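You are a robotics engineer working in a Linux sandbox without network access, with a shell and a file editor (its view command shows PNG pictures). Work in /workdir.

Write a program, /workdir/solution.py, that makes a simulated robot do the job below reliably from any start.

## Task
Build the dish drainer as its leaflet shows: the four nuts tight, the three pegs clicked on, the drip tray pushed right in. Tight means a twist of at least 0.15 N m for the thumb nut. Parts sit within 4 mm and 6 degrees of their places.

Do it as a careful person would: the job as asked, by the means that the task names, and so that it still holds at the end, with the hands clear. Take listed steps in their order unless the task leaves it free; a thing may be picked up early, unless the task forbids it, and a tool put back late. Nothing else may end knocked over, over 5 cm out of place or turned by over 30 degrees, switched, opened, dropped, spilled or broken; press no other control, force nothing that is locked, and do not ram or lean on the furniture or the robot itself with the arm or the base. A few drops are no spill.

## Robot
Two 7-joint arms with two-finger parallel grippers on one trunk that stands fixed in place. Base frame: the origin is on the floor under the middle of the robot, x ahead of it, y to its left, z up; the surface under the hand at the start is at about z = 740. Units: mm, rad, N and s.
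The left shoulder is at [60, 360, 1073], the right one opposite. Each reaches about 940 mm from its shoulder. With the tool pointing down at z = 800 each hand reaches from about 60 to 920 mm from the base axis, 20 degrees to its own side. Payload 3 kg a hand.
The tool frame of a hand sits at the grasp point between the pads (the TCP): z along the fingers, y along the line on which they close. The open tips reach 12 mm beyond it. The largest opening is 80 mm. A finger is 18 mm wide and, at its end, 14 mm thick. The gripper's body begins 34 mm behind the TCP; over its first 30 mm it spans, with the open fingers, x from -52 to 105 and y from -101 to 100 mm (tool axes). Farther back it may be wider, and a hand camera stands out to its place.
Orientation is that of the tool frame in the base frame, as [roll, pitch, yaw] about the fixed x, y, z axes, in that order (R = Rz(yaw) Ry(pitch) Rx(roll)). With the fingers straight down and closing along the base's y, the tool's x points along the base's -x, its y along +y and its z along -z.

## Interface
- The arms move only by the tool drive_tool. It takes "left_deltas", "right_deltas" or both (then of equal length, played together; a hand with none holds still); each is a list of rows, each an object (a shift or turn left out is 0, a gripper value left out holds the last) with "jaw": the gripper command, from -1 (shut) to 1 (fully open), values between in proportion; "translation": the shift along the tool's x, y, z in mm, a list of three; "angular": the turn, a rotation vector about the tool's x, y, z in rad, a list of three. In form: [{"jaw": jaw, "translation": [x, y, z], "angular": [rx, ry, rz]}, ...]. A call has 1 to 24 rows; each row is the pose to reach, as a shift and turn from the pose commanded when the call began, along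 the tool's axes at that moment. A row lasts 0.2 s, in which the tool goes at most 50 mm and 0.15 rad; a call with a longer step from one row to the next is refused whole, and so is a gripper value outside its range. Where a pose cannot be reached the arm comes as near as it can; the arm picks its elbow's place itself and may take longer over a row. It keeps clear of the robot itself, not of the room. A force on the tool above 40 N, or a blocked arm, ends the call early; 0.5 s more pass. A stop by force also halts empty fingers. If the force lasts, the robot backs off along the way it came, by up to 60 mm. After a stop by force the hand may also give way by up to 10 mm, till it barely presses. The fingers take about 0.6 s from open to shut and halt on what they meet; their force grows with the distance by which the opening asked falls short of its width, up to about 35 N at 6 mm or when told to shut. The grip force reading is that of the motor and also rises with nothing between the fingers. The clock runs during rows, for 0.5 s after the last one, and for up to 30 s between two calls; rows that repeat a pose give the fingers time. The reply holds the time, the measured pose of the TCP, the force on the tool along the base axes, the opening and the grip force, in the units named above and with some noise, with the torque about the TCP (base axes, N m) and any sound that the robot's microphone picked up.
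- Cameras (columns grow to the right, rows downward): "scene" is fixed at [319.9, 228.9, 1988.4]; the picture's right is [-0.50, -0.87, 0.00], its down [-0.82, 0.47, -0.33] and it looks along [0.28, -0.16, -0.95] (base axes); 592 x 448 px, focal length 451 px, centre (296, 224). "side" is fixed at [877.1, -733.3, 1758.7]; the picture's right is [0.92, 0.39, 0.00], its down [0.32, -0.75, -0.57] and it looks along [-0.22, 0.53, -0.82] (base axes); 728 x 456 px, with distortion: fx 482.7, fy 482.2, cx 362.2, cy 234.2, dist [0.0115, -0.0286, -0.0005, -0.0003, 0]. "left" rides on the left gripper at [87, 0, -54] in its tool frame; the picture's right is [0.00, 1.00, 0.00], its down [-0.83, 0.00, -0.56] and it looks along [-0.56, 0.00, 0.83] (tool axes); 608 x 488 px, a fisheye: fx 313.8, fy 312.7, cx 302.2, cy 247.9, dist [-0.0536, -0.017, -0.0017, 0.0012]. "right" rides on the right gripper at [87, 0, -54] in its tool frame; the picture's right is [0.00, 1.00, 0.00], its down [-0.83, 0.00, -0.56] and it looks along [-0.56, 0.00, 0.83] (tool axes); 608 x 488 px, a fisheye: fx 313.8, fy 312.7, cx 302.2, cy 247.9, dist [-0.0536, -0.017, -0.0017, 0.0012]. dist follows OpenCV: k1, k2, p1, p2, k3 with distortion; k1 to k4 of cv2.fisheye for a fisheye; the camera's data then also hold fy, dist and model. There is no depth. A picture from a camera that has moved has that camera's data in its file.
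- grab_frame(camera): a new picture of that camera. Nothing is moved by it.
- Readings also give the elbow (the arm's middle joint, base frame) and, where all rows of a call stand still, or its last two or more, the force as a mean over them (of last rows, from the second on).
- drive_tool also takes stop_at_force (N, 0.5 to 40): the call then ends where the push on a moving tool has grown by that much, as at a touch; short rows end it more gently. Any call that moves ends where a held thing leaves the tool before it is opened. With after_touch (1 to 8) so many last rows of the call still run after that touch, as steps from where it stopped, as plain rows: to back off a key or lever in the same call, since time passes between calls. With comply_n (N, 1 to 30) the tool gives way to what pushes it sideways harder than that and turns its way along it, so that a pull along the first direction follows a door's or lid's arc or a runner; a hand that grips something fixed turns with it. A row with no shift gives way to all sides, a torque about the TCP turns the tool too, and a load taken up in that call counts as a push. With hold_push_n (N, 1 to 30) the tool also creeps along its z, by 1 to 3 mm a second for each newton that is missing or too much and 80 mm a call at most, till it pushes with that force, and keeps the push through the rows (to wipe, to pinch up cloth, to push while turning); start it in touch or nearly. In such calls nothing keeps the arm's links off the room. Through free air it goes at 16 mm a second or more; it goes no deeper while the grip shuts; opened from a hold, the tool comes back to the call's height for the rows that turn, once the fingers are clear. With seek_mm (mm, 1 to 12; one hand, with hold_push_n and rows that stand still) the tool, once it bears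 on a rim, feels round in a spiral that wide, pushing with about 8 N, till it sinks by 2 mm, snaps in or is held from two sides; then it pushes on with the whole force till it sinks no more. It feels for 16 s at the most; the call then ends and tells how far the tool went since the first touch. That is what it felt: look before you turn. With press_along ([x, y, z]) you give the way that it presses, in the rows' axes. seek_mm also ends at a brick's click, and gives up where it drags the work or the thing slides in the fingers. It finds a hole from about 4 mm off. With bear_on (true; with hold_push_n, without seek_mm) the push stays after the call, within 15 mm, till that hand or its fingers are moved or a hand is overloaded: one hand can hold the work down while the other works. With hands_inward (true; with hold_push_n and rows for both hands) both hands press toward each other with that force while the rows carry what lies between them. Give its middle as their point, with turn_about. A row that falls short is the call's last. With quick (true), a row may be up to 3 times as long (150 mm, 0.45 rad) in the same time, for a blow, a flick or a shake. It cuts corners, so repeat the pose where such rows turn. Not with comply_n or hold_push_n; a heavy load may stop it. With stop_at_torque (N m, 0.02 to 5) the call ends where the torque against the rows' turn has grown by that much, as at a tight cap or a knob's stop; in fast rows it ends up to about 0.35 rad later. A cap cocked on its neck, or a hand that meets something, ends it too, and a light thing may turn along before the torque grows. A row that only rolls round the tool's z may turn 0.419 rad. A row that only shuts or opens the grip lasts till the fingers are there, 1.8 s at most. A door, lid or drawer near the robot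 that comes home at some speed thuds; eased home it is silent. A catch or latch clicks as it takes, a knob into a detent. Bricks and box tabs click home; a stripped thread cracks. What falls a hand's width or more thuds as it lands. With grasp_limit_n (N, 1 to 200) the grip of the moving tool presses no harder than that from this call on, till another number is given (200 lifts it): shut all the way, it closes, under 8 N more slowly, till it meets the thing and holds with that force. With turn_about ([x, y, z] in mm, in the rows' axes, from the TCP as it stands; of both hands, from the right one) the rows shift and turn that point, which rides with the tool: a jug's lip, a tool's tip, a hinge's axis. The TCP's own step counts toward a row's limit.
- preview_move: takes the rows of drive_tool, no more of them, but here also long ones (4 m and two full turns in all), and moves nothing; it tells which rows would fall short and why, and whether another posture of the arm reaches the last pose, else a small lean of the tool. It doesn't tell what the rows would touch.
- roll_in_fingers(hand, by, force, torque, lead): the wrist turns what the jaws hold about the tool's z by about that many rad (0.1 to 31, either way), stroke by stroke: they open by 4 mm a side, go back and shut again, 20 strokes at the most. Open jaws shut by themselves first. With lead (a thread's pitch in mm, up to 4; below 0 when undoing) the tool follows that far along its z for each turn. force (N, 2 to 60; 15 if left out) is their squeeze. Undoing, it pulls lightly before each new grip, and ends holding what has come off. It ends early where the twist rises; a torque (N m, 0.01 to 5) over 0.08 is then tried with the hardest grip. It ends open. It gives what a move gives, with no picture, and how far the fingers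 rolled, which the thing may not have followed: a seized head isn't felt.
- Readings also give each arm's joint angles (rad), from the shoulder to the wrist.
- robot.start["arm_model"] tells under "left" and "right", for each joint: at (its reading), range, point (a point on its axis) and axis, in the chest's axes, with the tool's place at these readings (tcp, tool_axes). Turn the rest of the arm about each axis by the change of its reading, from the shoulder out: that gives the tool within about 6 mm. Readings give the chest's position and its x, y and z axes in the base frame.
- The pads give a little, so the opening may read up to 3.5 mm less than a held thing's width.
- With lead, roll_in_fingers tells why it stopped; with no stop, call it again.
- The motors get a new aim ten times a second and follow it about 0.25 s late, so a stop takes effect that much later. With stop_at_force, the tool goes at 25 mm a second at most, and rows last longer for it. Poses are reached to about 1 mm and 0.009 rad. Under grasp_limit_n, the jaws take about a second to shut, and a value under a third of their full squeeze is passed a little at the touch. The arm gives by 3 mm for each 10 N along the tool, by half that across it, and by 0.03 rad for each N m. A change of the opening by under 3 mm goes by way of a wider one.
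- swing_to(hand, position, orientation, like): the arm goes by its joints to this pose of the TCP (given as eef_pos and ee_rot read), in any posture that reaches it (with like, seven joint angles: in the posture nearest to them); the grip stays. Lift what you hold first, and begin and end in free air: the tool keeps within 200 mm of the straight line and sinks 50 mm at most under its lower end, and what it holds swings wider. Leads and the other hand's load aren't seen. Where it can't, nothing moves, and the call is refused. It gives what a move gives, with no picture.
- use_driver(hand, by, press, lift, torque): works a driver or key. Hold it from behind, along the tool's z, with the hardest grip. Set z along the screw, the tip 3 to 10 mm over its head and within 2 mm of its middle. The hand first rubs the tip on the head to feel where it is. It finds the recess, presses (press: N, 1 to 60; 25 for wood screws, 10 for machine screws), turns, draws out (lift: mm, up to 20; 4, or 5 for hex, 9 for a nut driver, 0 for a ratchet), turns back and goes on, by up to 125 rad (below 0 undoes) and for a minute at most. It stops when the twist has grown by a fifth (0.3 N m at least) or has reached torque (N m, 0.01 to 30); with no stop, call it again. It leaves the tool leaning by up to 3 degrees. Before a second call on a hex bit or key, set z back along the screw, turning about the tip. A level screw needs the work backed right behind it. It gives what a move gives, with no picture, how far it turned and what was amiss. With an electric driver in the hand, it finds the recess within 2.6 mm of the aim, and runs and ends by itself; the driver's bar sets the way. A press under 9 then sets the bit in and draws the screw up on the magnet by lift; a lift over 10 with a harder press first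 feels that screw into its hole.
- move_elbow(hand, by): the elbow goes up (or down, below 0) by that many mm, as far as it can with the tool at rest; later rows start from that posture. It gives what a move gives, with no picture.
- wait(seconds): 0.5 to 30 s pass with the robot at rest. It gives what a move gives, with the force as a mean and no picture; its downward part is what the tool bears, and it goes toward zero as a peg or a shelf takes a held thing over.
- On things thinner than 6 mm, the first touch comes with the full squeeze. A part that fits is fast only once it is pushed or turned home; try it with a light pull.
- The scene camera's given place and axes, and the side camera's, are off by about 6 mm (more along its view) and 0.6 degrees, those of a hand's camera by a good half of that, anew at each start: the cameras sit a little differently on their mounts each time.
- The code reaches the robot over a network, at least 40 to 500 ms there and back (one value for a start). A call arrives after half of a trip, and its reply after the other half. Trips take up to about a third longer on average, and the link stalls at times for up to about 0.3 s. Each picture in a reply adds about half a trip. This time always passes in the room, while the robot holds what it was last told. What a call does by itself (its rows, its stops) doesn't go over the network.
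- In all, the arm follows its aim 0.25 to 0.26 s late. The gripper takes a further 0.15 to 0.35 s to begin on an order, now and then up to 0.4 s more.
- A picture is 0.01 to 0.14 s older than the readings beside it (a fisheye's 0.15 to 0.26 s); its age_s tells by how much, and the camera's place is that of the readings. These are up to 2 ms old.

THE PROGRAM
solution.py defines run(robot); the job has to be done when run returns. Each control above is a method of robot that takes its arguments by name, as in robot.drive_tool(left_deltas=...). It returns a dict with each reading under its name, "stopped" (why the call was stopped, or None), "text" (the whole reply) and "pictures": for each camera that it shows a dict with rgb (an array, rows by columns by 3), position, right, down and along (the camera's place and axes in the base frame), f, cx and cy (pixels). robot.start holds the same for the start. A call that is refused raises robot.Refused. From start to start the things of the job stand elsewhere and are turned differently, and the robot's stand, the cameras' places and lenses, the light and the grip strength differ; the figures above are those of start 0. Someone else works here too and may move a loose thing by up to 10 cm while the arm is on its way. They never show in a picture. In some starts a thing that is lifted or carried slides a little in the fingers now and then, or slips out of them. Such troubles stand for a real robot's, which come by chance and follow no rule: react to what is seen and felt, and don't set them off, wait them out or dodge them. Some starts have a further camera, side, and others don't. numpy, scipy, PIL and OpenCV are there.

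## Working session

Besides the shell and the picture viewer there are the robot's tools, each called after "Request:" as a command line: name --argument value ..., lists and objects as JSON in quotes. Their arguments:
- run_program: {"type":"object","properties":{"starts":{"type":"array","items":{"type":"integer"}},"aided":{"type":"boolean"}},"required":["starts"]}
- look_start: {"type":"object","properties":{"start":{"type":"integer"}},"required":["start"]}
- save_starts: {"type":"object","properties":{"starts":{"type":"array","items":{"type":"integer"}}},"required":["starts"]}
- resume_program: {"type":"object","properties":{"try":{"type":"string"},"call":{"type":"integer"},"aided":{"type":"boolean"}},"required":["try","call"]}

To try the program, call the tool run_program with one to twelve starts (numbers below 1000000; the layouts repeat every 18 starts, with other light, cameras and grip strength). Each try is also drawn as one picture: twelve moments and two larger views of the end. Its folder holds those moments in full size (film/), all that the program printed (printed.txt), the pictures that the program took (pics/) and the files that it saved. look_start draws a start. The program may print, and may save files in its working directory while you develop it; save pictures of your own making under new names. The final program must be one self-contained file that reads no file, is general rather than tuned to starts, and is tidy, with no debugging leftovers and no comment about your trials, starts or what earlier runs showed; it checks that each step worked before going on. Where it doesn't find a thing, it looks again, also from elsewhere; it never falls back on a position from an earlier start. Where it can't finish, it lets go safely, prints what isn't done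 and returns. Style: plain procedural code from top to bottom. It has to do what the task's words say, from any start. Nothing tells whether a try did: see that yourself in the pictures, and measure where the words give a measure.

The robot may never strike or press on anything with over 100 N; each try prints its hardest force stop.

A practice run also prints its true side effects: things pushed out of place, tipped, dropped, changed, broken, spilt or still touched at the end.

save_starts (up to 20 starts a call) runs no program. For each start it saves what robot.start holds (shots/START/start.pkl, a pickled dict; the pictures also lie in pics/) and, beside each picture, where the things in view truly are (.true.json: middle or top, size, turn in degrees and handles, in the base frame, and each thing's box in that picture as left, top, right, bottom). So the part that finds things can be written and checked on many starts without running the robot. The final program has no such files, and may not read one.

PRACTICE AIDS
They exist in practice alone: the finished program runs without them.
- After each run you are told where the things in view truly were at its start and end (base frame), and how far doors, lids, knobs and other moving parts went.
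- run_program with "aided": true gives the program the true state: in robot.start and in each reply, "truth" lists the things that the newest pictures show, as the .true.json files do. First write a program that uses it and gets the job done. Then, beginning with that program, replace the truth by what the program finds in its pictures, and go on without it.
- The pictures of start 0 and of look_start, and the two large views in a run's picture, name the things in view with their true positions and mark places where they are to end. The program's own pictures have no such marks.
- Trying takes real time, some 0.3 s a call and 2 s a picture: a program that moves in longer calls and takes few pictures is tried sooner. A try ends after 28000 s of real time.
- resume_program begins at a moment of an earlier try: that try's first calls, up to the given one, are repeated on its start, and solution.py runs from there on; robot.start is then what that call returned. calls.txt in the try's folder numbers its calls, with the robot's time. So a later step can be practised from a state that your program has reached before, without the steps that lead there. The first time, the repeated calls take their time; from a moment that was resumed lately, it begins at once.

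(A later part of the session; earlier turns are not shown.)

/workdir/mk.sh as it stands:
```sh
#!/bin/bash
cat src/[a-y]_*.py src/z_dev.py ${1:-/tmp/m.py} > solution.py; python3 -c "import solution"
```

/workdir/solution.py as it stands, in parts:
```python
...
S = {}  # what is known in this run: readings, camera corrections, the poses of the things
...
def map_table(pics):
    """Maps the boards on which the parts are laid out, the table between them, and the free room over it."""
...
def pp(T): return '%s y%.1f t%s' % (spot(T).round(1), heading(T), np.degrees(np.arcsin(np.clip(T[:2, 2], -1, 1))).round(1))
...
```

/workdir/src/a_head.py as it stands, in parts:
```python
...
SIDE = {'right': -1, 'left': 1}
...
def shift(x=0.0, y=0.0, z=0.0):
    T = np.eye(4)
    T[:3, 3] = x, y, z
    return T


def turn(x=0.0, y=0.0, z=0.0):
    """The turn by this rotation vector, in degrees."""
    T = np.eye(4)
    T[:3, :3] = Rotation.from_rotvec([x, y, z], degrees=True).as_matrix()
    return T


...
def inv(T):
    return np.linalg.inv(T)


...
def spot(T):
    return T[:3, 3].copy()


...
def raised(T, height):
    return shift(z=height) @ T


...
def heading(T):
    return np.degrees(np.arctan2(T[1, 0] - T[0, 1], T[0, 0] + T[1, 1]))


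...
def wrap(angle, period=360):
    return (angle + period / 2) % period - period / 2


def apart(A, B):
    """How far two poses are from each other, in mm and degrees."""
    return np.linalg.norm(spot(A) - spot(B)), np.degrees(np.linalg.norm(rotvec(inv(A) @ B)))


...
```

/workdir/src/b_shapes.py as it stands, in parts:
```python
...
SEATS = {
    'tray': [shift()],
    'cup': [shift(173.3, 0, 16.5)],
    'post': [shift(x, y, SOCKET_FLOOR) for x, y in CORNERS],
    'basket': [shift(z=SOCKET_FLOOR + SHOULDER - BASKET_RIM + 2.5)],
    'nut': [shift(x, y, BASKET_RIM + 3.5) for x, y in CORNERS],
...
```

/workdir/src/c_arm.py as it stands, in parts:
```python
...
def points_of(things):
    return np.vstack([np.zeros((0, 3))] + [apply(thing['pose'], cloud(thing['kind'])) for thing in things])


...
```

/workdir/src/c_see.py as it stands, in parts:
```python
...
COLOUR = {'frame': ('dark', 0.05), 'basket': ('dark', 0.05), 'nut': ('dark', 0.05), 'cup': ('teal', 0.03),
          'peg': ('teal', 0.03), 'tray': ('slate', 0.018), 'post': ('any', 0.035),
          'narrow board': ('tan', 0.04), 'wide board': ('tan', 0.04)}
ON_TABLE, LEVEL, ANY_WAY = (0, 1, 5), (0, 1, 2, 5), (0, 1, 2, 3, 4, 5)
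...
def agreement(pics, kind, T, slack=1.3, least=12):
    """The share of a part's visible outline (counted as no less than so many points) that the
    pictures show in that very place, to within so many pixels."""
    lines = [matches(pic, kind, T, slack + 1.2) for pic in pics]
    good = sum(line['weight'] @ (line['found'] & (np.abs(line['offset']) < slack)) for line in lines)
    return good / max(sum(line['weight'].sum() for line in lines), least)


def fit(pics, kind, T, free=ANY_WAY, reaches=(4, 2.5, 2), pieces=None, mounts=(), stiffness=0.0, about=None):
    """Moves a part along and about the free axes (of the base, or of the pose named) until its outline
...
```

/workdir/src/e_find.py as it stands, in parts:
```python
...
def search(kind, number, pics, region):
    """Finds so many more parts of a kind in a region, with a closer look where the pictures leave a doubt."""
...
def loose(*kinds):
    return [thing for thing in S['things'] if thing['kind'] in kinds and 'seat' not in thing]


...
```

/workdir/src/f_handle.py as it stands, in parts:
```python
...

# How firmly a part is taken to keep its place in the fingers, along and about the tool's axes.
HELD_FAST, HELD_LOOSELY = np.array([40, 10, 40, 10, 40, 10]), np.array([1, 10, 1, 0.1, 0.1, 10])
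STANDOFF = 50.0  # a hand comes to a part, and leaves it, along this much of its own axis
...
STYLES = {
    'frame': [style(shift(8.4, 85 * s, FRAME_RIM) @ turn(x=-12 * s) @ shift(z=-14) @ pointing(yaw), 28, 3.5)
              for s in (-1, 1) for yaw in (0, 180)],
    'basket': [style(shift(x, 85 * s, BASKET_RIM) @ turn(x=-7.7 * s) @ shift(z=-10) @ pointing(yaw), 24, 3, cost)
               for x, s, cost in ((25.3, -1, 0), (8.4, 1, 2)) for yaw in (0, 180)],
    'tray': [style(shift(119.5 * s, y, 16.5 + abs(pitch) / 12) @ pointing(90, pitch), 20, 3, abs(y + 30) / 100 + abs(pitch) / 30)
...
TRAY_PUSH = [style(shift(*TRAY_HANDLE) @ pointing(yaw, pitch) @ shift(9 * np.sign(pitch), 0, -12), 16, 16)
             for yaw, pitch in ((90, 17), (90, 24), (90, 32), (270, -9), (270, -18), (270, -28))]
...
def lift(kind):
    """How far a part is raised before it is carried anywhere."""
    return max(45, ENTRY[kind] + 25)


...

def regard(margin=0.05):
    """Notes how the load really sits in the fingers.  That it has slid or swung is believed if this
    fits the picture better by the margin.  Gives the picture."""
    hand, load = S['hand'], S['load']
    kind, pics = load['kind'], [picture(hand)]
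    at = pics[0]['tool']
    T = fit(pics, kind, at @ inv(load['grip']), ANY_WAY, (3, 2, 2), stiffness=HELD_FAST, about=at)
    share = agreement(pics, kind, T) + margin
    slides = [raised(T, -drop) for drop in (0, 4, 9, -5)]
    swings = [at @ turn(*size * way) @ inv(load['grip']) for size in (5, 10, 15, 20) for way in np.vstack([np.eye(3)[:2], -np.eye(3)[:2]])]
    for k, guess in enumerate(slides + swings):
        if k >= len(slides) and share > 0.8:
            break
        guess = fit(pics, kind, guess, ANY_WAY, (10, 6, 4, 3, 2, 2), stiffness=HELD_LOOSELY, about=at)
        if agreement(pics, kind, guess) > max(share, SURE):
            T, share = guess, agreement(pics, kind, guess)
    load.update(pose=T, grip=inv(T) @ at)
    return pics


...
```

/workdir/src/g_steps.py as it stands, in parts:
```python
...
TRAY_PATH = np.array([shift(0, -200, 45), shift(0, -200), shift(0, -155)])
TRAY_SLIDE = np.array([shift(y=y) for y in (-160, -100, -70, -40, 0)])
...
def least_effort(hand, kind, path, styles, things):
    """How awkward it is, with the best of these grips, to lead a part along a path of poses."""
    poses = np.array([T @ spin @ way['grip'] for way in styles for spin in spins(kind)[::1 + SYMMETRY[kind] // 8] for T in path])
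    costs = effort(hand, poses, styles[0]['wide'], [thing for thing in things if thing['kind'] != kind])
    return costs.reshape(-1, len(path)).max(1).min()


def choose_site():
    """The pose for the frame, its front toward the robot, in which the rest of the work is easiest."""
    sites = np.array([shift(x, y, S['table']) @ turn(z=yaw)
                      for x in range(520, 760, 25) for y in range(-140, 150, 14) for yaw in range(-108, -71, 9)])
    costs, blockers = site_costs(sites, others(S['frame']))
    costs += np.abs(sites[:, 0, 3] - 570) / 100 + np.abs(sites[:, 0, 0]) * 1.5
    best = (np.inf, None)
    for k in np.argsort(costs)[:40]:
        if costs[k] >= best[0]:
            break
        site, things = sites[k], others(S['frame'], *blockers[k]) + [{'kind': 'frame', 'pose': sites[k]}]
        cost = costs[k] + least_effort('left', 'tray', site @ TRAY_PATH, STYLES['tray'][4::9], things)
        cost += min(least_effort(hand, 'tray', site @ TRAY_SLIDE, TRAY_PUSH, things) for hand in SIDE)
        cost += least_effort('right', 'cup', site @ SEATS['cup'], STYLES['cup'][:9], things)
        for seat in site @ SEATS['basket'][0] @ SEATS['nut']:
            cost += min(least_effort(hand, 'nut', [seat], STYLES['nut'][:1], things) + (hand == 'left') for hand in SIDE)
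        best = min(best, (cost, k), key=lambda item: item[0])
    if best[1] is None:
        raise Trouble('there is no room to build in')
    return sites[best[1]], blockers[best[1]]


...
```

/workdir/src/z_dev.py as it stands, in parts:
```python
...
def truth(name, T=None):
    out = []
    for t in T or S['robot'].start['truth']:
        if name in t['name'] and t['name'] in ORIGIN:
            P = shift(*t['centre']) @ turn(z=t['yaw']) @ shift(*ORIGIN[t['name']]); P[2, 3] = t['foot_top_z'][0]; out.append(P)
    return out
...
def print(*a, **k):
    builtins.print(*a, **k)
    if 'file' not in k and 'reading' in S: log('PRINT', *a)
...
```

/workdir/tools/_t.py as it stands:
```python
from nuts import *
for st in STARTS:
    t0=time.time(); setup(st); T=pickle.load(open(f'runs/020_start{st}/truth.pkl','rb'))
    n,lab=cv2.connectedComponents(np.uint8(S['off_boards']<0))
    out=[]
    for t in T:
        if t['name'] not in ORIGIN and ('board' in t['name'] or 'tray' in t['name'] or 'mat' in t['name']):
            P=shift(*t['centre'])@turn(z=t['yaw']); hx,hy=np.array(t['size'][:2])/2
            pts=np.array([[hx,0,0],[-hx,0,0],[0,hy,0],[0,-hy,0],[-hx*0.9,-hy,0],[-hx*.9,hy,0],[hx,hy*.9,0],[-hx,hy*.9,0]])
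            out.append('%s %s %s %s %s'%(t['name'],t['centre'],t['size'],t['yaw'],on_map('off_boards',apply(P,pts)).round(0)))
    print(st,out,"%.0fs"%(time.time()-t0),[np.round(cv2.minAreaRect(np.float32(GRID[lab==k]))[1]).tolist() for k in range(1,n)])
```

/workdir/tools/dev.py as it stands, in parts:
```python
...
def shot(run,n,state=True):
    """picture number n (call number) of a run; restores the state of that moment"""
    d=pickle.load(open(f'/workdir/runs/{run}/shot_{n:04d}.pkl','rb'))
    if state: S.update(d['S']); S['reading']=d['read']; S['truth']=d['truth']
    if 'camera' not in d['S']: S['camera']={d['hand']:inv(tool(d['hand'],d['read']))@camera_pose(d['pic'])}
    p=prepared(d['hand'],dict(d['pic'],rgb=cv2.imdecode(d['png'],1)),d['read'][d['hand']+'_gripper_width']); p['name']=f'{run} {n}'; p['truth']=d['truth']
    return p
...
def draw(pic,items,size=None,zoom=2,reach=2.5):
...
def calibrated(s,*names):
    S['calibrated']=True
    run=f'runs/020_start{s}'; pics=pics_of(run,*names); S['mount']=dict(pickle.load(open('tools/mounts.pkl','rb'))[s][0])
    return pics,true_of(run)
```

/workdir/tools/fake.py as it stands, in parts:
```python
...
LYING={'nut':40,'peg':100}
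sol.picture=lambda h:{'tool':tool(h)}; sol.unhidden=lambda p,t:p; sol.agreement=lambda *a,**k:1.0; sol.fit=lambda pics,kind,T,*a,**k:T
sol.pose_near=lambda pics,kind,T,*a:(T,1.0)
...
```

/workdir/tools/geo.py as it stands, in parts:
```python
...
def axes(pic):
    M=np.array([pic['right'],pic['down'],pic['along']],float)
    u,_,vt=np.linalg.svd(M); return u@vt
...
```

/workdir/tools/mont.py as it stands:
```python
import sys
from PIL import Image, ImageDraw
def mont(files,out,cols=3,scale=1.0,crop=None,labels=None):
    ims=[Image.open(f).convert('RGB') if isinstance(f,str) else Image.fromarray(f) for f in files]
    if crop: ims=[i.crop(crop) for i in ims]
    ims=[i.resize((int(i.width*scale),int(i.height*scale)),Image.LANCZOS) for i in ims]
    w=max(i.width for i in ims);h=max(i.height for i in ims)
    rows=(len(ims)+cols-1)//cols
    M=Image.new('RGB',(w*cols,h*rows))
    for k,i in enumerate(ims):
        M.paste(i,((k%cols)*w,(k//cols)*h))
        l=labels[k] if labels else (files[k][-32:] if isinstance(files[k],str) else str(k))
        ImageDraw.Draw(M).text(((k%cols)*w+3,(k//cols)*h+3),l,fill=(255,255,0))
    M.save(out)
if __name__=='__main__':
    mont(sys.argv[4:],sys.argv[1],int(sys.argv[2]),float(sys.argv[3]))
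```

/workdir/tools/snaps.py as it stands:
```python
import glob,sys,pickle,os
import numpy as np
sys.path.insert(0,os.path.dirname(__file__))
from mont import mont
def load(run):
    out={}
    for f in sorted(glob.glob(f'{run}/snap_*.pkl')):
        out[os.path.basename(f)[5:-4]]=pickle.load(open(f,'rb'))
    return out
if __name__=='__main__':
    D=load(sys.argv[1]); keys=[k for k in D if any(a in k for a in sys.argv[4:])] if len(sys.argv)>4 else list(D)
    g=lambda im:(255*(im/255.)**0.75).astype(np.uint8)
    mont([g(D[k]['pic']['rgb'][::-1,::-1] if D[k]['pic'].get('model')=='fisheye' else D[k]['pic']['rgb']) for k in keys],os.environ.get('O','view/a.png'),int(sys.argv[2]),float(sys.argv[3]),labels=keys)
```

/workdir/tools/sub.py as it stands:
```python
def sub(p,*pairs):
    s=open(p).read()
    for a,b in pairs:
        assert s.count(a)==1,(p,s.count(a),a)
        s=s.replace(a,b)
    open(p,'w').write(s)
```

View /workdir/view/a.png

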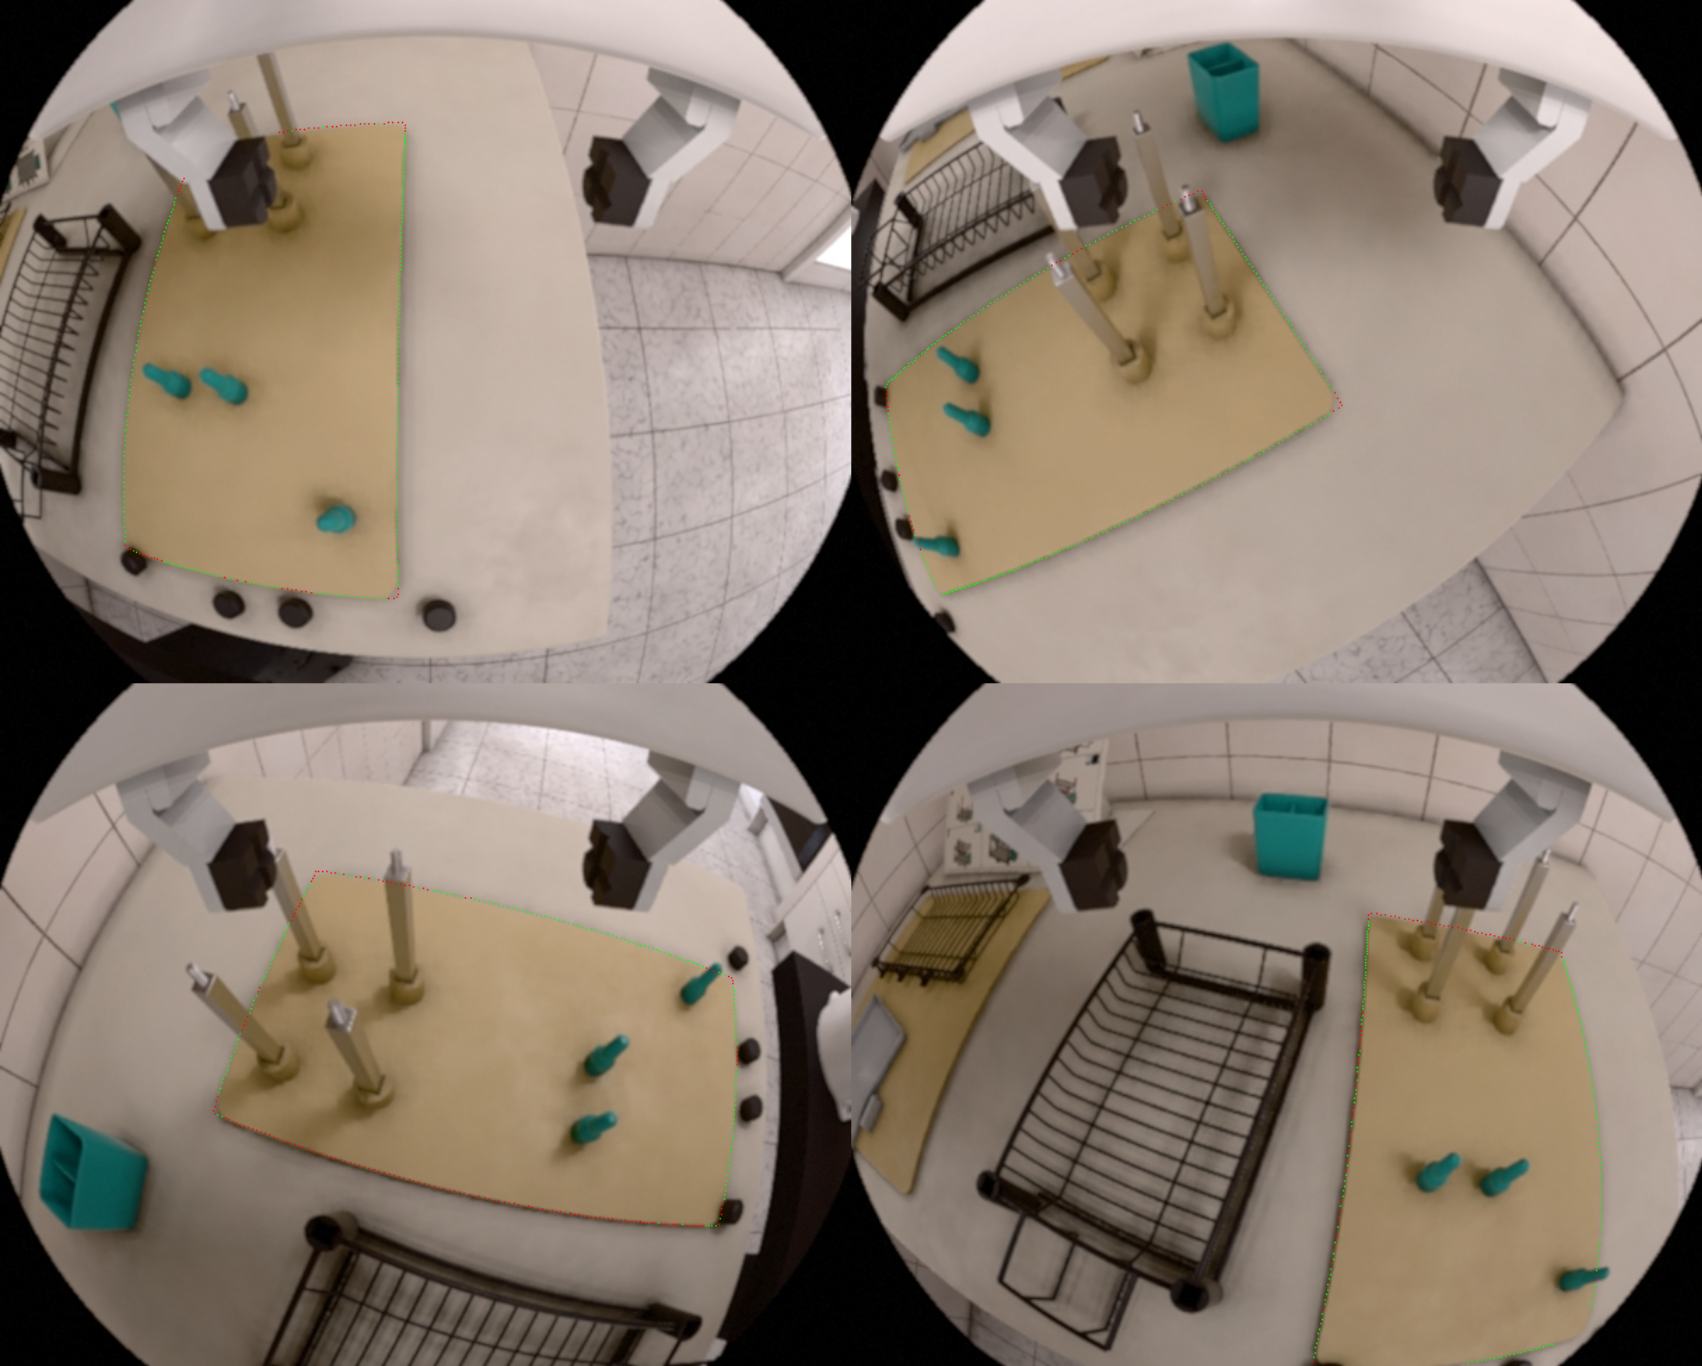

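```bash
cd /workdir && cat > tools/_t2.py <<'EOF'
from nuts import *
for cue,th in (('tan',0.04),('any',0.04),('slate',0.04),('gold',0.02)):
  COLOUR['narrow board']=COLOUR['wide board']=(cue,th); out=[]
  for st in (7,9,11,2,0,4):
    pics,things=calibrated(st,'survey','calib')
    for p in pics: p['gold']=p['any'][...,0]-p['any'][...,2]
    t=[t for t in pickle.load(open(f'runs/020_start{st}/truth.pkl','rb')) if 'board' in t['name']][0]
    P=shift(*t['centre'][:2],740)@turn(z=t['yaw']); k='narrow board' if t['size'][0]<300 else 'wide board'
    T=fit(pics,k,shift(-6,6)@P,ON_TABLE,(12,8,5,3,2)); T2=fit(pics,k,P,ON_TABLE,(3,2))
    out.append('%s%.1f %s'%((spot(T)-spot(P))[:2].round(0),wrap(heading(T)-heading(P)),(spot(T2)-spot(P))[:2].round(0)))
  print(cue,*out)
EOF
OMP_NUM_THREADS=1 python tools/_t2.py
```

```text
tan [-1.  1.]0.2 [-1.  1.] [0. 0.]-0.4 [0. 0.] [1. 0.]-0.0 [1. 0.] [-0.  0.]-0.3 [-0.  0.] [-1.  1.]0.0 [-1.  1.] [-2.  0.]0.4 [-2. -0.]
any [-1.  0.]0.1 [-0.  0.] [ 1. -0.]-0.5 [1. 0.] [ 1. -3.]0.0 [ 1. -0.] [0. 3.]-0.4 [ 1. -0.] [ 1. -0.]-0.0 [0. 0.] [-1.  4.]0.6 [-1.  0.]
slate [-1.  1.]0.1 [-1.  1.] [0. 0.]-0.4 [0. 0.] [1. 0.]-0.0 [1. 0.] [-0.  0.]-0.3 [-0.  0.] [-1.  1.]0.0 [-1.  1.] [-2.  0.]0.4 [-2.  0.]
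gold [-1. -0.]0.0 [-1. -0.] [ 0. -0.]-0.4 [ 0. -0.] [ 1. -0.]-0.1 [ 1. -0.] [0. 0.]-0.2 [0. 0.] [-0. -0.]-0.0 [-0. -0.] [-0.  1.]0.5 [-0.  1.]
```

```bash
cd /workdir && cat > tools/_t2.py <<'EOF'
from nuts import *
_f=dev_fit=fit
import solution as sol
def f(pics,kind,T,*a,**k):
    R=_f(pics,kind,T,*a,**k); print(kind,pp(T),'->',pp(R)); return R
sol.fit=f
for st in (7,9,2):
    pics,things=calibrated(st,'survey','calib'); S['frame']=things[0]
    t=[t for t in pickle.load(open(f'runs/020_start{st}/truth.pkl','rb')) if 'board' in t['name']][0]; print(t['centre'],t['yaw'])
    map_table(pics)
EOF
OMP_NUM_THREADS=1 python tools/_t2.py
```

```text
[539.0, -265.0, 759.0] -90.0
narrow board [ 531.  -262.5  740. ] y90.0 t[0. 0.] -> [ 538.  -264.4  740. ] y90.1 t[0. 0.]
wide board [544.5 465.  740. ] y90.0 t[0. 0.] -> [541.3 466.6 740. ] y90.1 t[0. 0.]
[545.0, -332.0, 759.0] -88.0
wide board [538.5 423.  740. ] y90.0 t[0. 0.] -> [534.6 416.9 740. ] y91.0 t[0. 0.]
narrow board [ 540.1 -324.6  740. ] y91.4 t[0. 0.] -> [ 545.3 -331.8  740. ] y91.6 t[0. 0.]
[738.0, 375.0, 744.0] -87.0
wide board [748.3 372.9 740. ] y93.6 t[0. 0.] -> [737.9 375.6 740. ] y92.8 t[0. 0.]
narrow board [ 739.5 -361.5  740. ] y90.0 t[0. 0.] -> [ 738.9 -364.9  740. ] y90.1 t[0. 0.]
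```

```bash
cd /workdir && python - <<'EOF'
import sys; sys.path.insert(0,'tools')
from sub import sub
sub('tools/fake.py',("sol.fit=lambda pics,kind,T,*a,**k:T","_fit=sol.fit; sol.fit=lambda pics,kind,T,*a,**k:_fit(pics,kind,T,*a,**k) if 'board' in kind else T"))
EOF
export OMP_NUM_THREADS=1; python tools/_t.py | cut -c1-130; (python tools/fake.py 5 7 4 > /tmp/f1.txt 2>&1 &) ; timeout 540 python tools/fake.py 9 13 10 > /tmp/f2.txt 2>&1; sleep 20; grep -h "####\|SETBACK\|FAILED\|PLAY\|closed.*nut\|Error\|site\|set aside" /tmp/f1.txt /tmp/f2.txt | cut -c1-150
```

```text
0 ['parts board [739.0, -365.0, 759.0] [260.0, 460.0, 38.0] -90.0 [-3. -3. -3. -6. -6. -3. -3. -3.]'] 2s [[261.0, 462.0], [354.0, 
1 ['parts board [589.0, -315.0, 759.0] [260.0, 460.0, 38.0] -90.0 [-3. -6.  3. -6. -6. -3. -3. -6.]'] 1s [[462.0, 354.0], [261.0, 
2 ['parts board [738.0, 375.0, 744.0] [350.0, 460.0, 8.0] -87.0 [-3. -3. -3.  3. -3. -3.  3. -3.]'] 2s [[463.0, 354.0], [261.0, 45
4 ['parts board [570.0, 378.0, 744.0] [350.0, 460.0, 8.0] -92.0 [-3. -3.  3. -3. -6. -3.  3. -3.]'] 1s [[354.0, 465.0], [261.0, 46
5 ['parts board [525.0, -377.0, 759.0] [260.0, 460.0, 38.0] -91.0 [-3. -3. -3.  3.  3. -6. -6. -3.]'] 1s [[354.0, 463.0], [264.0, 
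7 ['parts board [539.0, -265.0, 759.0] [260.0, 460.0, 38.0] -90.0 [ 3. -3. -3. -3. -3. -3.  3. -3.]'] 1s [[261.0, 459.0], [351.0, 
9 ['parts board [545.0, -332.0, 759.0] [260.0, 460.0, 38.0] -88.0 [-3. -3. -3. -3. -3. -3. -3. -3.]'] 1s [[462.0, 354.0], [465.0, 
10 ['parts board [539.0, -265.0, 759.0] [260.0, 460.0, 38.0] -90.0 [ 3. -3. -6. -3. -3. -6.  3. -3.]'] 1s [[462.0, 354.0], [258.0,
11 ['parts board [589.0, -415.0, 759.0] [260.0, 460.0, 38.0] -90.0 [-3. -3. -3. -3. -3. -3. -3. -3.]'] 2s [[354.0, 464.0], [261.0,
13 ['parts board [539.0, -265.0, 759.0] [260.0, 460.0, 38.0] -90.0 [ 3. -3. -3. -3. -3. -3.  3. -3.]'] 1s [[261.0, 459.0], [351.0,
15 ['parts board [605.0, 435.0, 744.0] [350.0, 460.0, 8.0] -92.0 [-3. -3. -3. -3. -3. -3.  3. -3.]'] 2s [[351.0, 464.0], [261.0, 4
16 ['parts board [589.0, -415.0, 759.0] [260.0, 460.0, 38.0] -90.0 [-3. -3. -3. -6. -6. -3. -3. -3.]'] 1s [[261.0, 462.0], [463.0,
###### 5
   0.0 #0  site [570. -42. 740.] y-90.0 t[0. 0.] ['nut']
   0.0 #0  set aside nut
  17.7 #5    closed right nut cost 1.6 pitch 0 w 25 path 1
 338.8 #110  closed left nut cost 4.9 pitch 22 w 25 path 2
 364.3 #119  closed left nut cost 1.1 pitch 0 w 25 path 0
 440.7 #143  closed left nut cost 2.8 pitch 0 w 25 path 0
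 534.0 #172  closed right nut cost 2.9 pitch 0 w 25 path 1
 621.2 #200  closed right nut cost 1.2 pitch 0 w 25 path 0
###### cpu 114.58271956443787 sim 784.0000000000007
###### 7
   0.0 #0  site [570.  70. 740.] y-90.0 t[0. 0.] []
 310.1 #101  closed left nut cost 3.2 pitch 0 w 25 path 0
 398.7 #129  closed left nut cost 2.7 pitch 0 w 25 path 1
 499.0 #160  closed right nut cost 4.2 pitch 22 w 25 path 1
 525.7 #169  closed right nut cost 1.2 pitch 0 w 25 path 0
 615.1 #197  closed left nut cost 1.7 pitch 0 w 25 path 0
###### 9
   0.0 #0  site [645.  42. 740.] y-99.0 t[0. 0.] []
 300.8 #100  closed left nut cost 1.9 pitch 0 w 25 path 2
 398.3 #131  closed left nut cost 4.1 pitch 12 w 25 path 2
 426.9 #141  closed left nut cost 1.2 pitch 0 w 25 path 0
 502.3 #165  closed left nut cost 1.9 pitch 0 w 25 path 0
 596.2 #194  closed right nut cost 4.1 pitch 12 w 25 path 0
 624.6 #204  closed right nut cost 1.1 pitch 0 w 25 path 0
###### cpu 103.66153621673584 sim 783.7000000000011
###### 13
   0.0 #0  site [545.  56. 740.] y-90.0 t[0. 0.] ['peg']
   0.0 #0  set aside peg
 342.1 #111  closed left nut cost 2.2 pitch 0 w 25 path 0
 435.2 #140  closed right nut cost 3.5 pitch 32 w 25 path 2
 459.7 #149  closed right nut cost 1.2 pitch 0 w 25 path 0
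 547.9 #177  closed left nut cost 2.3 pitch 0 w 25 path 1
 646.7 #209  closed left nut cost 1.8 pitch 0 w 25 path 0
###### cpu 107.68889832496643 sim 823.4000000000008
###### 10
   0.0 #0  site [620. 140. 740.] y-90.0 t[0. 0.] []
SETBACK the post is out of reach
SETBACK the post is out of reach
SETBACK the post is out of reach
FAILED 10
###### cpu 36.94946765899658 sim 239.70000000000007
```

```bash
cd /workdir && grep -A40 "###### 10" /tmp/f2.txt | grep -v "regard\|drainer\|located" | cut -c1-150 | tail -22; tail -3 /tmp/f1.txt | cut -c1-150
```

```text
###### 10
   0.0 #0  == place_frame
   0.0 #0  site [620. 140. 740.] y-90.0 t[0. 0.] []
   7.1 #3  closed left frame cost 0.3 pitch 12 w 3.5 path 0
  24.9 #9  == <lambda>
  24.9 #9  == <lambda>
  24.9 #9  == fit_tray
  34.0 #12  closed left tray cost 0.8 pitch 18 w 3 path 0
  48.9 #17  lowered [-0. -0. -4.] y-0.0 t[-0. -0.] [ 0.  -0.3 -1.2] False
  60.6 #22  closed left tray cost 0.0 pitch 0 w 3 path 0
 100.2 #34  pushed True right [0. 1. 0.] y0.0 t[0. 0.]
 100.2 #34  on seat tray [0. 1. 0.] y0.0 t[0. 0.] 
 100.2 #34  == mount cup
 114.0 #38  closed right cup cost 0.5 pitch 0 w 56 path 0
 136.0 #44  lowered [-0.  0. -4.] y-0.0 t[ 0. -0.] [-0.8 -0.1 -0.5] False
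 139.8 #46  on seat cup [0. 0. 0.] y0.0 t[0. 0.] 
 139.8 #46  == mount post
 151.2 #50  closed right post cost 1.1 pitch 0 w 12 path 3
 166.4 #54  lowered [-0.  0. -4.] y-0.0 t[ 0. -0.] [-0.8 -0.1 -0.5] False
 170.2 #56  on seat post [0. 0. 0.] y0.0 t[0. 0.] 
 170.2 #56  == mount post
 178.5 #59  closed right post cost 0.1 pitch 0 w 12 path 1
 753.0 #242  lowered [-0. -0. -4.] y0.0 t[-0. -0.] [-0.8 -0.1 -0.5] False
 754.5 #243  ! drive_tool  ['heard: snap'] [464.7   70.   964.97] [-0.8 -0.1 -0.5]
 754.5 #243  clicked True [-0.  -0.  -4.3] y0.0 t[-0. -0.]
```

View /workdir/view/lay1.png

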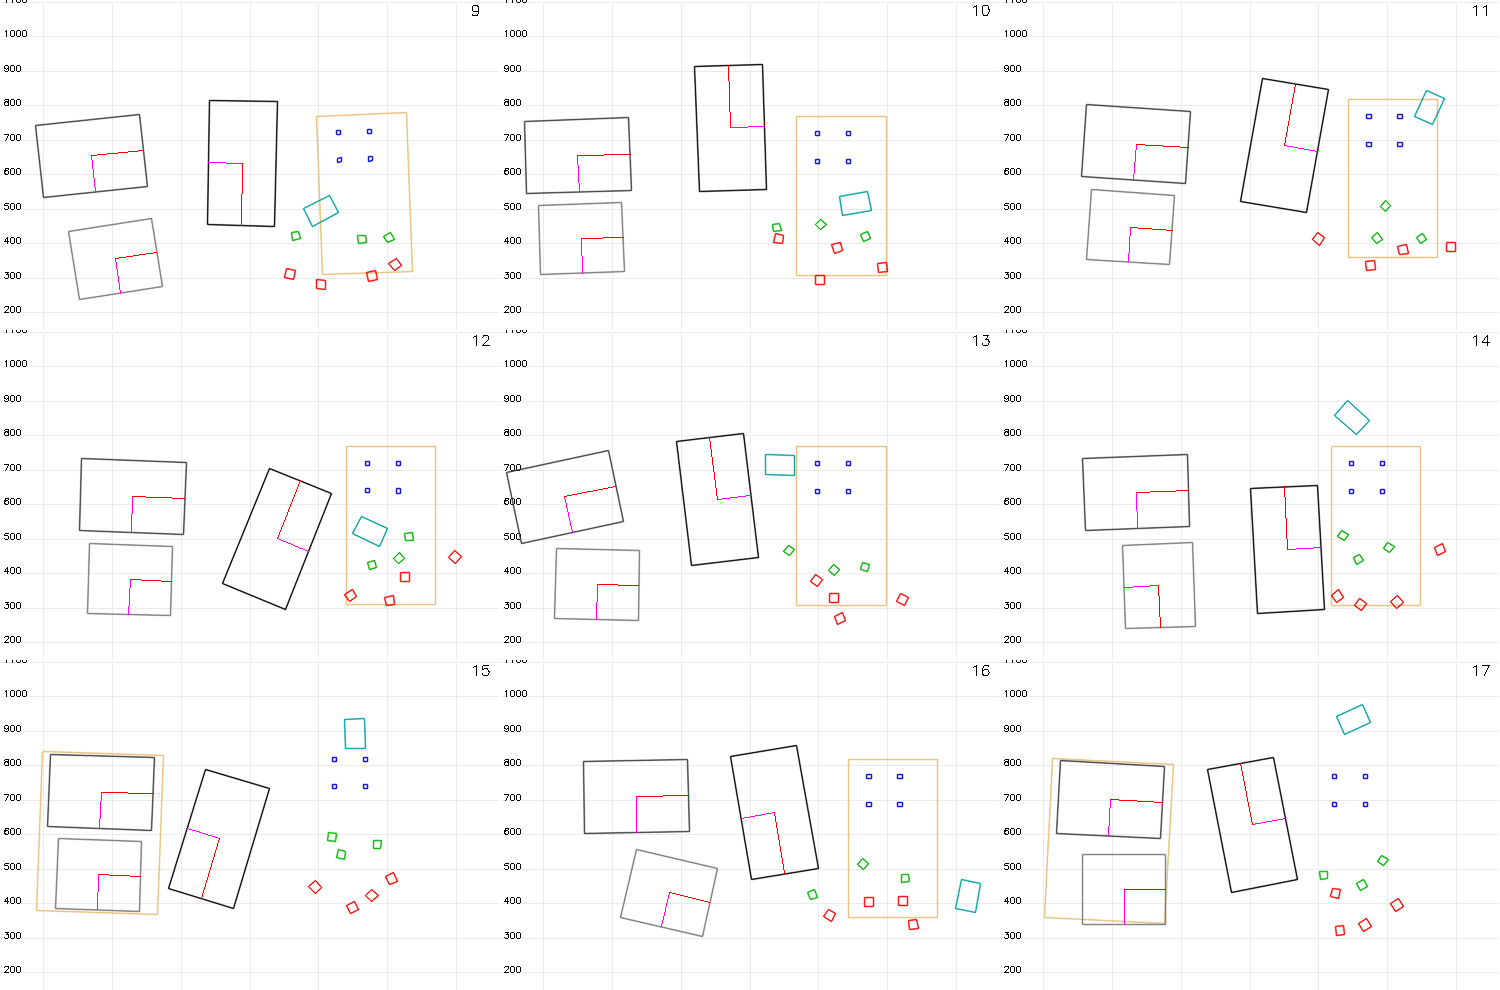

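```bash
cd /workdir && python - <<'EOF'
import sys; sys.path.insert(0,'tools')
from sub import sub
sub('src/g_steps.py',("""        cost = costs[k] + least_effort('left', 'tray', site @ TRAY_PATH, STYLES['tray'][4::9], things)
        cost += min(least_effort(hand, 'tray', site @ TRAY_SLIDE, TRAY_PUSH, things) for hand in SIDE)
        cost += least_effort('right', 'cup', site @ SEATS['cup'], STYLES['cup'][:9], things)
""","""        cost = costs[k] + least_effort(nearer_hand('tray'), 'tray', site @ TRAY_PATH, STYLES['tray'][4::9], things)
        cost += min(least_effort(hand, 'tray', site @ TRAY_SLIDE, TRAY_PUSH, things) for hand in SIDE)
        for kind in ('cup', 'post'):
            cost += max(least_effort(nearer_hand(kind), kind, [seat, raised(seat, lift(kind))], STYLES[kind][:7], things)
                        for seat in site @ SEATS[kind])
"""),
("""def choose_site():""","""def nearer_hand(kind):
    return 'left' if points_of(loose(kind))[:, 1].mean() > 0 else 'right'


def choose_site():"""),
("""            cost += min(least_effort(hand, 'nut', [seat], STYLES['nut'][:1], things) + (hand == 'left') for hand in SIDE)""",
"""            cost += min(least_effort(hand, 'nut', [seat], STYLES['nut'][:1], things) + (hand != nearer_hand('nut')) for hand in SIDE)"""))
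EOF
./mk.sh /tmp/m0.py; export OMP_NUM_THREADS=1; (python tools/fake.py 0 2 15 > /tmp/f1.txt 2>&1 &) ; timeout 540 python tools/fake.py 10 16 9 > /tmp/f2.txt 2>&1; sleep 30; grep -h "####\|SETBACK\|FAILED\|PLAY\|closed.*\(nut\|cup\|post\|peg\)\|Error\|site\|set aside" /tmp/f1.txt /tmp/f2.txt | cut -c1-150 | grep -v "cost [01]\."
```

```text
###### 0
   0.0 #0  site [695. -14. 740.] y-81.0 t[0. 0.] ['nut']
   0.0 #0  set aside nut
 145.4 #48  closed right cup cost 4.0 pitch 25 w 2 path 0
 520.8 #168  closed right nut cost 5.3 pitch 0 w 25 path 1
 617.7 #199  closed right nut cost 4.0 pitch 22 w 25 path 0
###### cpu 169.40716433525085 sim 810.1000000000009
###### 2
   0.0 #0  site [670. -42. 740.] y-90.0 t[0. 0.] ['nut', 'peg']
   0.0 #0  set aside nut
  28.2 #10  set aside peg
 174.6 #58  closed right cup cost 6.9 pitch 0 w 2 path 0
 650.2 #208  closed right nut cost 3.0 pitch 22 w 25 path 0
###### cpu 142.658935546875 sim 844.300000000001
###### 15
   0.0 #0  site [570.  42. 740.] y-90.0 t[0. 0.] []
 125.1 #41  closed right cup cost 3.8 pitch 19 w 56 path 0
 316.9 #103  closed right nut cost 2.4 pitch 0 w 25 path 3
 596.9 #191  closed right nut cost 2.8 pitch 12 w 25 path 0
###### cpu 144.38765597343445 sim 795.4000000000008
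###### 10
   0.0 #0  site [570.  70. 740.] y-90.0 t[0. 0.] ['nut', 'peg']
   0.0 #0  set aside nut
  22.7 #9  set aside peg
  38.6 #14    closed right peg cost 11.0 pitch 65 w 21 path 5
 367.3 #121  closed left nut cost 5.4 pitch 90 w 25 path 3
 477.5 #157  closed right nut cost 3.3 pitch 32 w 25 path 1
 681.1 #223  closed left nut cost 2.2 pitch 0 w 25 path 0
 783.5 #255  closed right peg cost 4.8 pitch 90 w 21 path 1
###### cpu 184.14200830459595 sim 866.300000000001
###### 16
   0.0 #0  site [595. -70. 740.] y-81.0 t[0. 0.] ['nut', 'peg']
   0.0 #0  set aside nut
  13.2 #4    closed right nut cost 2.0 pitch 0 w 25 path 0
  32.5 #11  set aside peg
 174.9 #59  closed right cup cost 6.9 pitch 0 w 2 path 0
 366.7 #121  closed right nut cost 3.6 pitch 12 w 25 path 0
 472.1 #155  closed right nut cost 2.1 pitch 0 w 25 path 1
 651.8 #212  closed right nut cost 2.3 pitch 12 w 25 path 0
###### cpu 109.04912877082825 sim 831.3000000000009
###### 9
   0.0 #0  site [620.  42. 740.] y-99.0 t[0. 0.] ['cup']
   0.0 #0  set aside cup
 440.7 #143  closed left nut cost 4.1 pitch 12 w 25 path 2
 649.2 #208  closed right nut cost 4.1 pitch 12 w 25 path 0
###### cpu 106.8286521434784 sim 834.0000000000008
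```

```bash
cd /workdir && cat > tools/_t2.py <<'EOF'
from dev import *
ims=[]
for n in (333,335,388,390,392,394,402,460):
    p=shot('026_start1',n); l=S['load']; ims.append(draw(p,[('nut',p['tool']@inv(l['grip']))],zoom=3,size=450))
cv2.imwrite('view/a.png',np.vstack([np.hstack(ims[:4]),np.hstack(ims[4:])])[...,::-1])
EOF
OMP_NUM_THREADS=1 python tools/_t2.py
```

```text
(no output)
```

View /workdir/view/a.png

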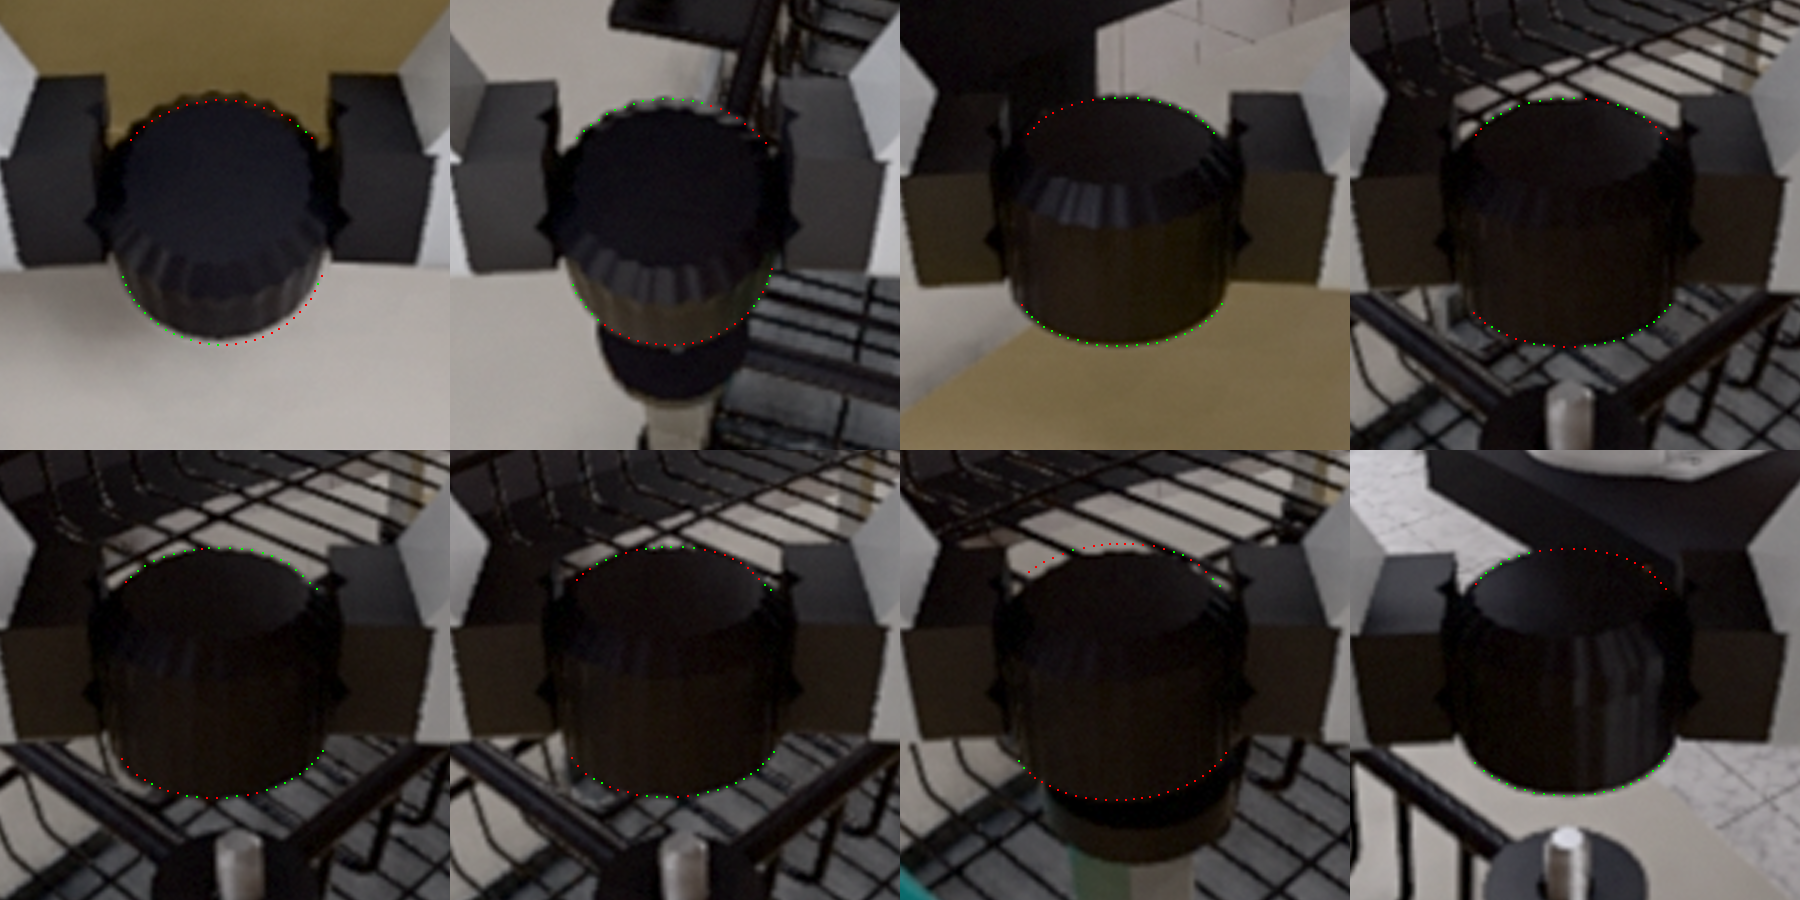

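```bash
cd /workdir && python - <<'EOF'
import sys; sys.path.insert(0,'tools')
from sub import sub
sub('src/f_handle.py',("""# How firmly a part is taken to keep its place in the fingers, along and about the tool's axes.
HELD_FAST, HELD_LOOSELY = np.array([40, 10, 40, 10, 40, 10]), np.array([1, 10, 1, 0.1, 0.1, 10])""",
"""# How firmly a part is taken to keep its place in the fingers, along and about the tool's axes; and, if it
# slides down or swings under its weight, along and about those of the base.
HELD_FAST, HELD_LOOSELY = np.array([40, 10, 40, 10, 40, 10]), np.array([15, 15, 0.3, 0.2, 0.2, 10])"""),
("stiffness=HELD_LOOSELY, about=at)","stiffness=HELD_LOOSELY, about=shift(*spot(at)))"),
("def regard(margin=0.05):","def regard(margin=0.15):"),
("    share = agreement(pics, kind, T) + margin\n","    share = agreement(pics, kind, T) + margin * (0.3 if kind == 'post' else 1)\n"))
EOF
./mk.sh /tmp/m0.py; cat > tools/slips.py <<'EOF'
from dev import *
import re, solution as sol
sol.log=lambda *a:None
res={}
for run in sys.argv[1:]:
    for l in open(f'runs/{run}/dev.log'):
        if ' regard ' not in l: continue
        n=int(re.search(r'#(\d+)',l).group(1)); p=shot(run,n); load=S['load']; kind=load['kind']
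        if kind in ('frame','tray') or n in (402,): continue
        sol.picture=lambda h:p
        at=p['tool']; load['grip']=load['style']['grip'] if kind in ('nut','peg') else load['grip']; regard(); G=load['grip']; G0=load['style']['grip']
        tip=np.zeros(3); T0=at@inv(G)
        out=[np.linalg.norm((spot(T0)-spot(at@inv(G0)))[:2]),abs(spot(T0)-spot(at@inv(G0)))[2],apart(G,G0)[1]]
        for slip in (raised(T0,2),raised(T0,6),at@turn(y=7)@inv(G)):
            load['grip']=inv(slip)@at; regard(); T=load['pose']
            out+=[np.linalg.norm((spot(T)-spot(T0))[:2]),abs(spot(T)-spot(T0))[2],apart(T,T0)[1]]
        res.setdefault(kind,[]).append(out)
for k,v in res.items():
    print(k,len(v)); print('  mean',np.mean(v,0).round(1).reshape(4,3).tolist()); print('  max ',np.max(v,0).round(1).reshape(4,3).tolist())
EOF
export OMP_NUM_THREADS=1; python tools/slips.py 026_start1 > /tmp/a.txt & python tools/slips.py 026_start12 026_start6; wait; cat /tmp/a.txt
```

```text
cup 4
  mean [[1.5, 0.6, 1.0], [0.9, 0.7, 0.6], [0.4, 0.3, 0.3], [0.6, 0.3, 0.2]]
  max  [[2.7, 0.9, 1.3], [1.5, 1.3, 0.7], [0.5, 0.4, 0.7], [0.9, 0.6, 0.4]]
post 16
  mean [[1.2, 2.3, 0.4], [0.6, 0.6, 0.2], [0.8, 1.1, 0.3], [2.5, 2.7, 1.1]]
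  max  [[5.0, 13.3, 1.6], [3.0, 1.9, 1.2], [3.4, 7.4, 1.3], [10.9, 9.0, 4.6]]
basket 7
  mean [[1.4, 0.6, 0.2], [0.1, 0.0, 0.1], [0.0, 0.0, 0.0], [0.0, 0.0, 0.0]]
  max  [[1.6, 1.0, 0.3], [0.1, 0.0, 0.2], [0.1, 0.0, 0.1], [0.1, 0.0, 0.1]]
nut 11
  mean [[0.7, 1.9, 1.3], [0.3, 0.4, 0.9], [0.2, 0.3, 0.9], [0.8, 0.4, 3.3]]
  max  [[1.3, 7.0, 3.3], [0.6, 1.7, 1.8], [0.4, 0.9, 2.0], [1.6, 0.9, 6.9]]
peg 1
  mean [[0.2, 0.1, 0.3], [0.6, 0.6, 0.7], [0.6, 0.6, 0.8], [0.9, 0.9, 0.5]]
  max  [[0.2, 0.1, 0.3], [0.6, 0.6, 0.7], [0.6, 0.6, 0.8], [0.9, 0.9, 0.5]]
cup 2
  mean [[1.2, 0.3, 0.5], [1.5, 1.3, 0.8], [0.2, 0.1, 0.2], [0.2, 0.1, 0.2]]
  max  [[1.4, 0.4, 0.5], [1.5, 1.3, 0.8], [0.3, 0.1, 0.2], [0.4, 0.1, 0.3]]
post 10
  mean [[1.0, 0.4, 0.3], [0.9, 0.1, 0.4], [0.9, 0.1, 0.4], [3.9, 2.0, 1.7]]
  max  [[1.5, 1.0, 0.7], [4.1, 0.4, 1.7], [4.1, 0.4, 1.7], [13.8, 6.7, 5.8]]
basket 3
  mean [[0.8, 0.2, 0.2], [0.1, 0.0, 0.1], [0.0, 0.0, 0.0], [0.0, 0.0, 0.0]]
  max  [[0.9, 0.2, 0.3], [0.1, 0.0, 0.2], [0.0, 0.0, 0.0], [0.0, 0.0, 0.0]]
nut 11
  mean [[0.5, 0.7, 1.1], [0.4, 0.7, 1.6], [0.4, 1.3, 2.0], [1.2, 0.4, 4.8]]
  max  [[1.1, 1.5, 3.1], [1.2, 2.0, 7.2], [1.8, 6.0, 13.6], [1.9, 0.9, 7.0]]
peg 6
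  mean [[0.6, 0.2, 0.3], [0.2, 0.3, 0.2], [0.2, 0.3, 0.2], [0.4, 0.4, 0.3]]
  max  [[1.3, 0.3, 1.3], [0.4, 0.7, 0.5], [0.4, 0.8, 0.5], [0.7, 0.7, 0.4]]
```

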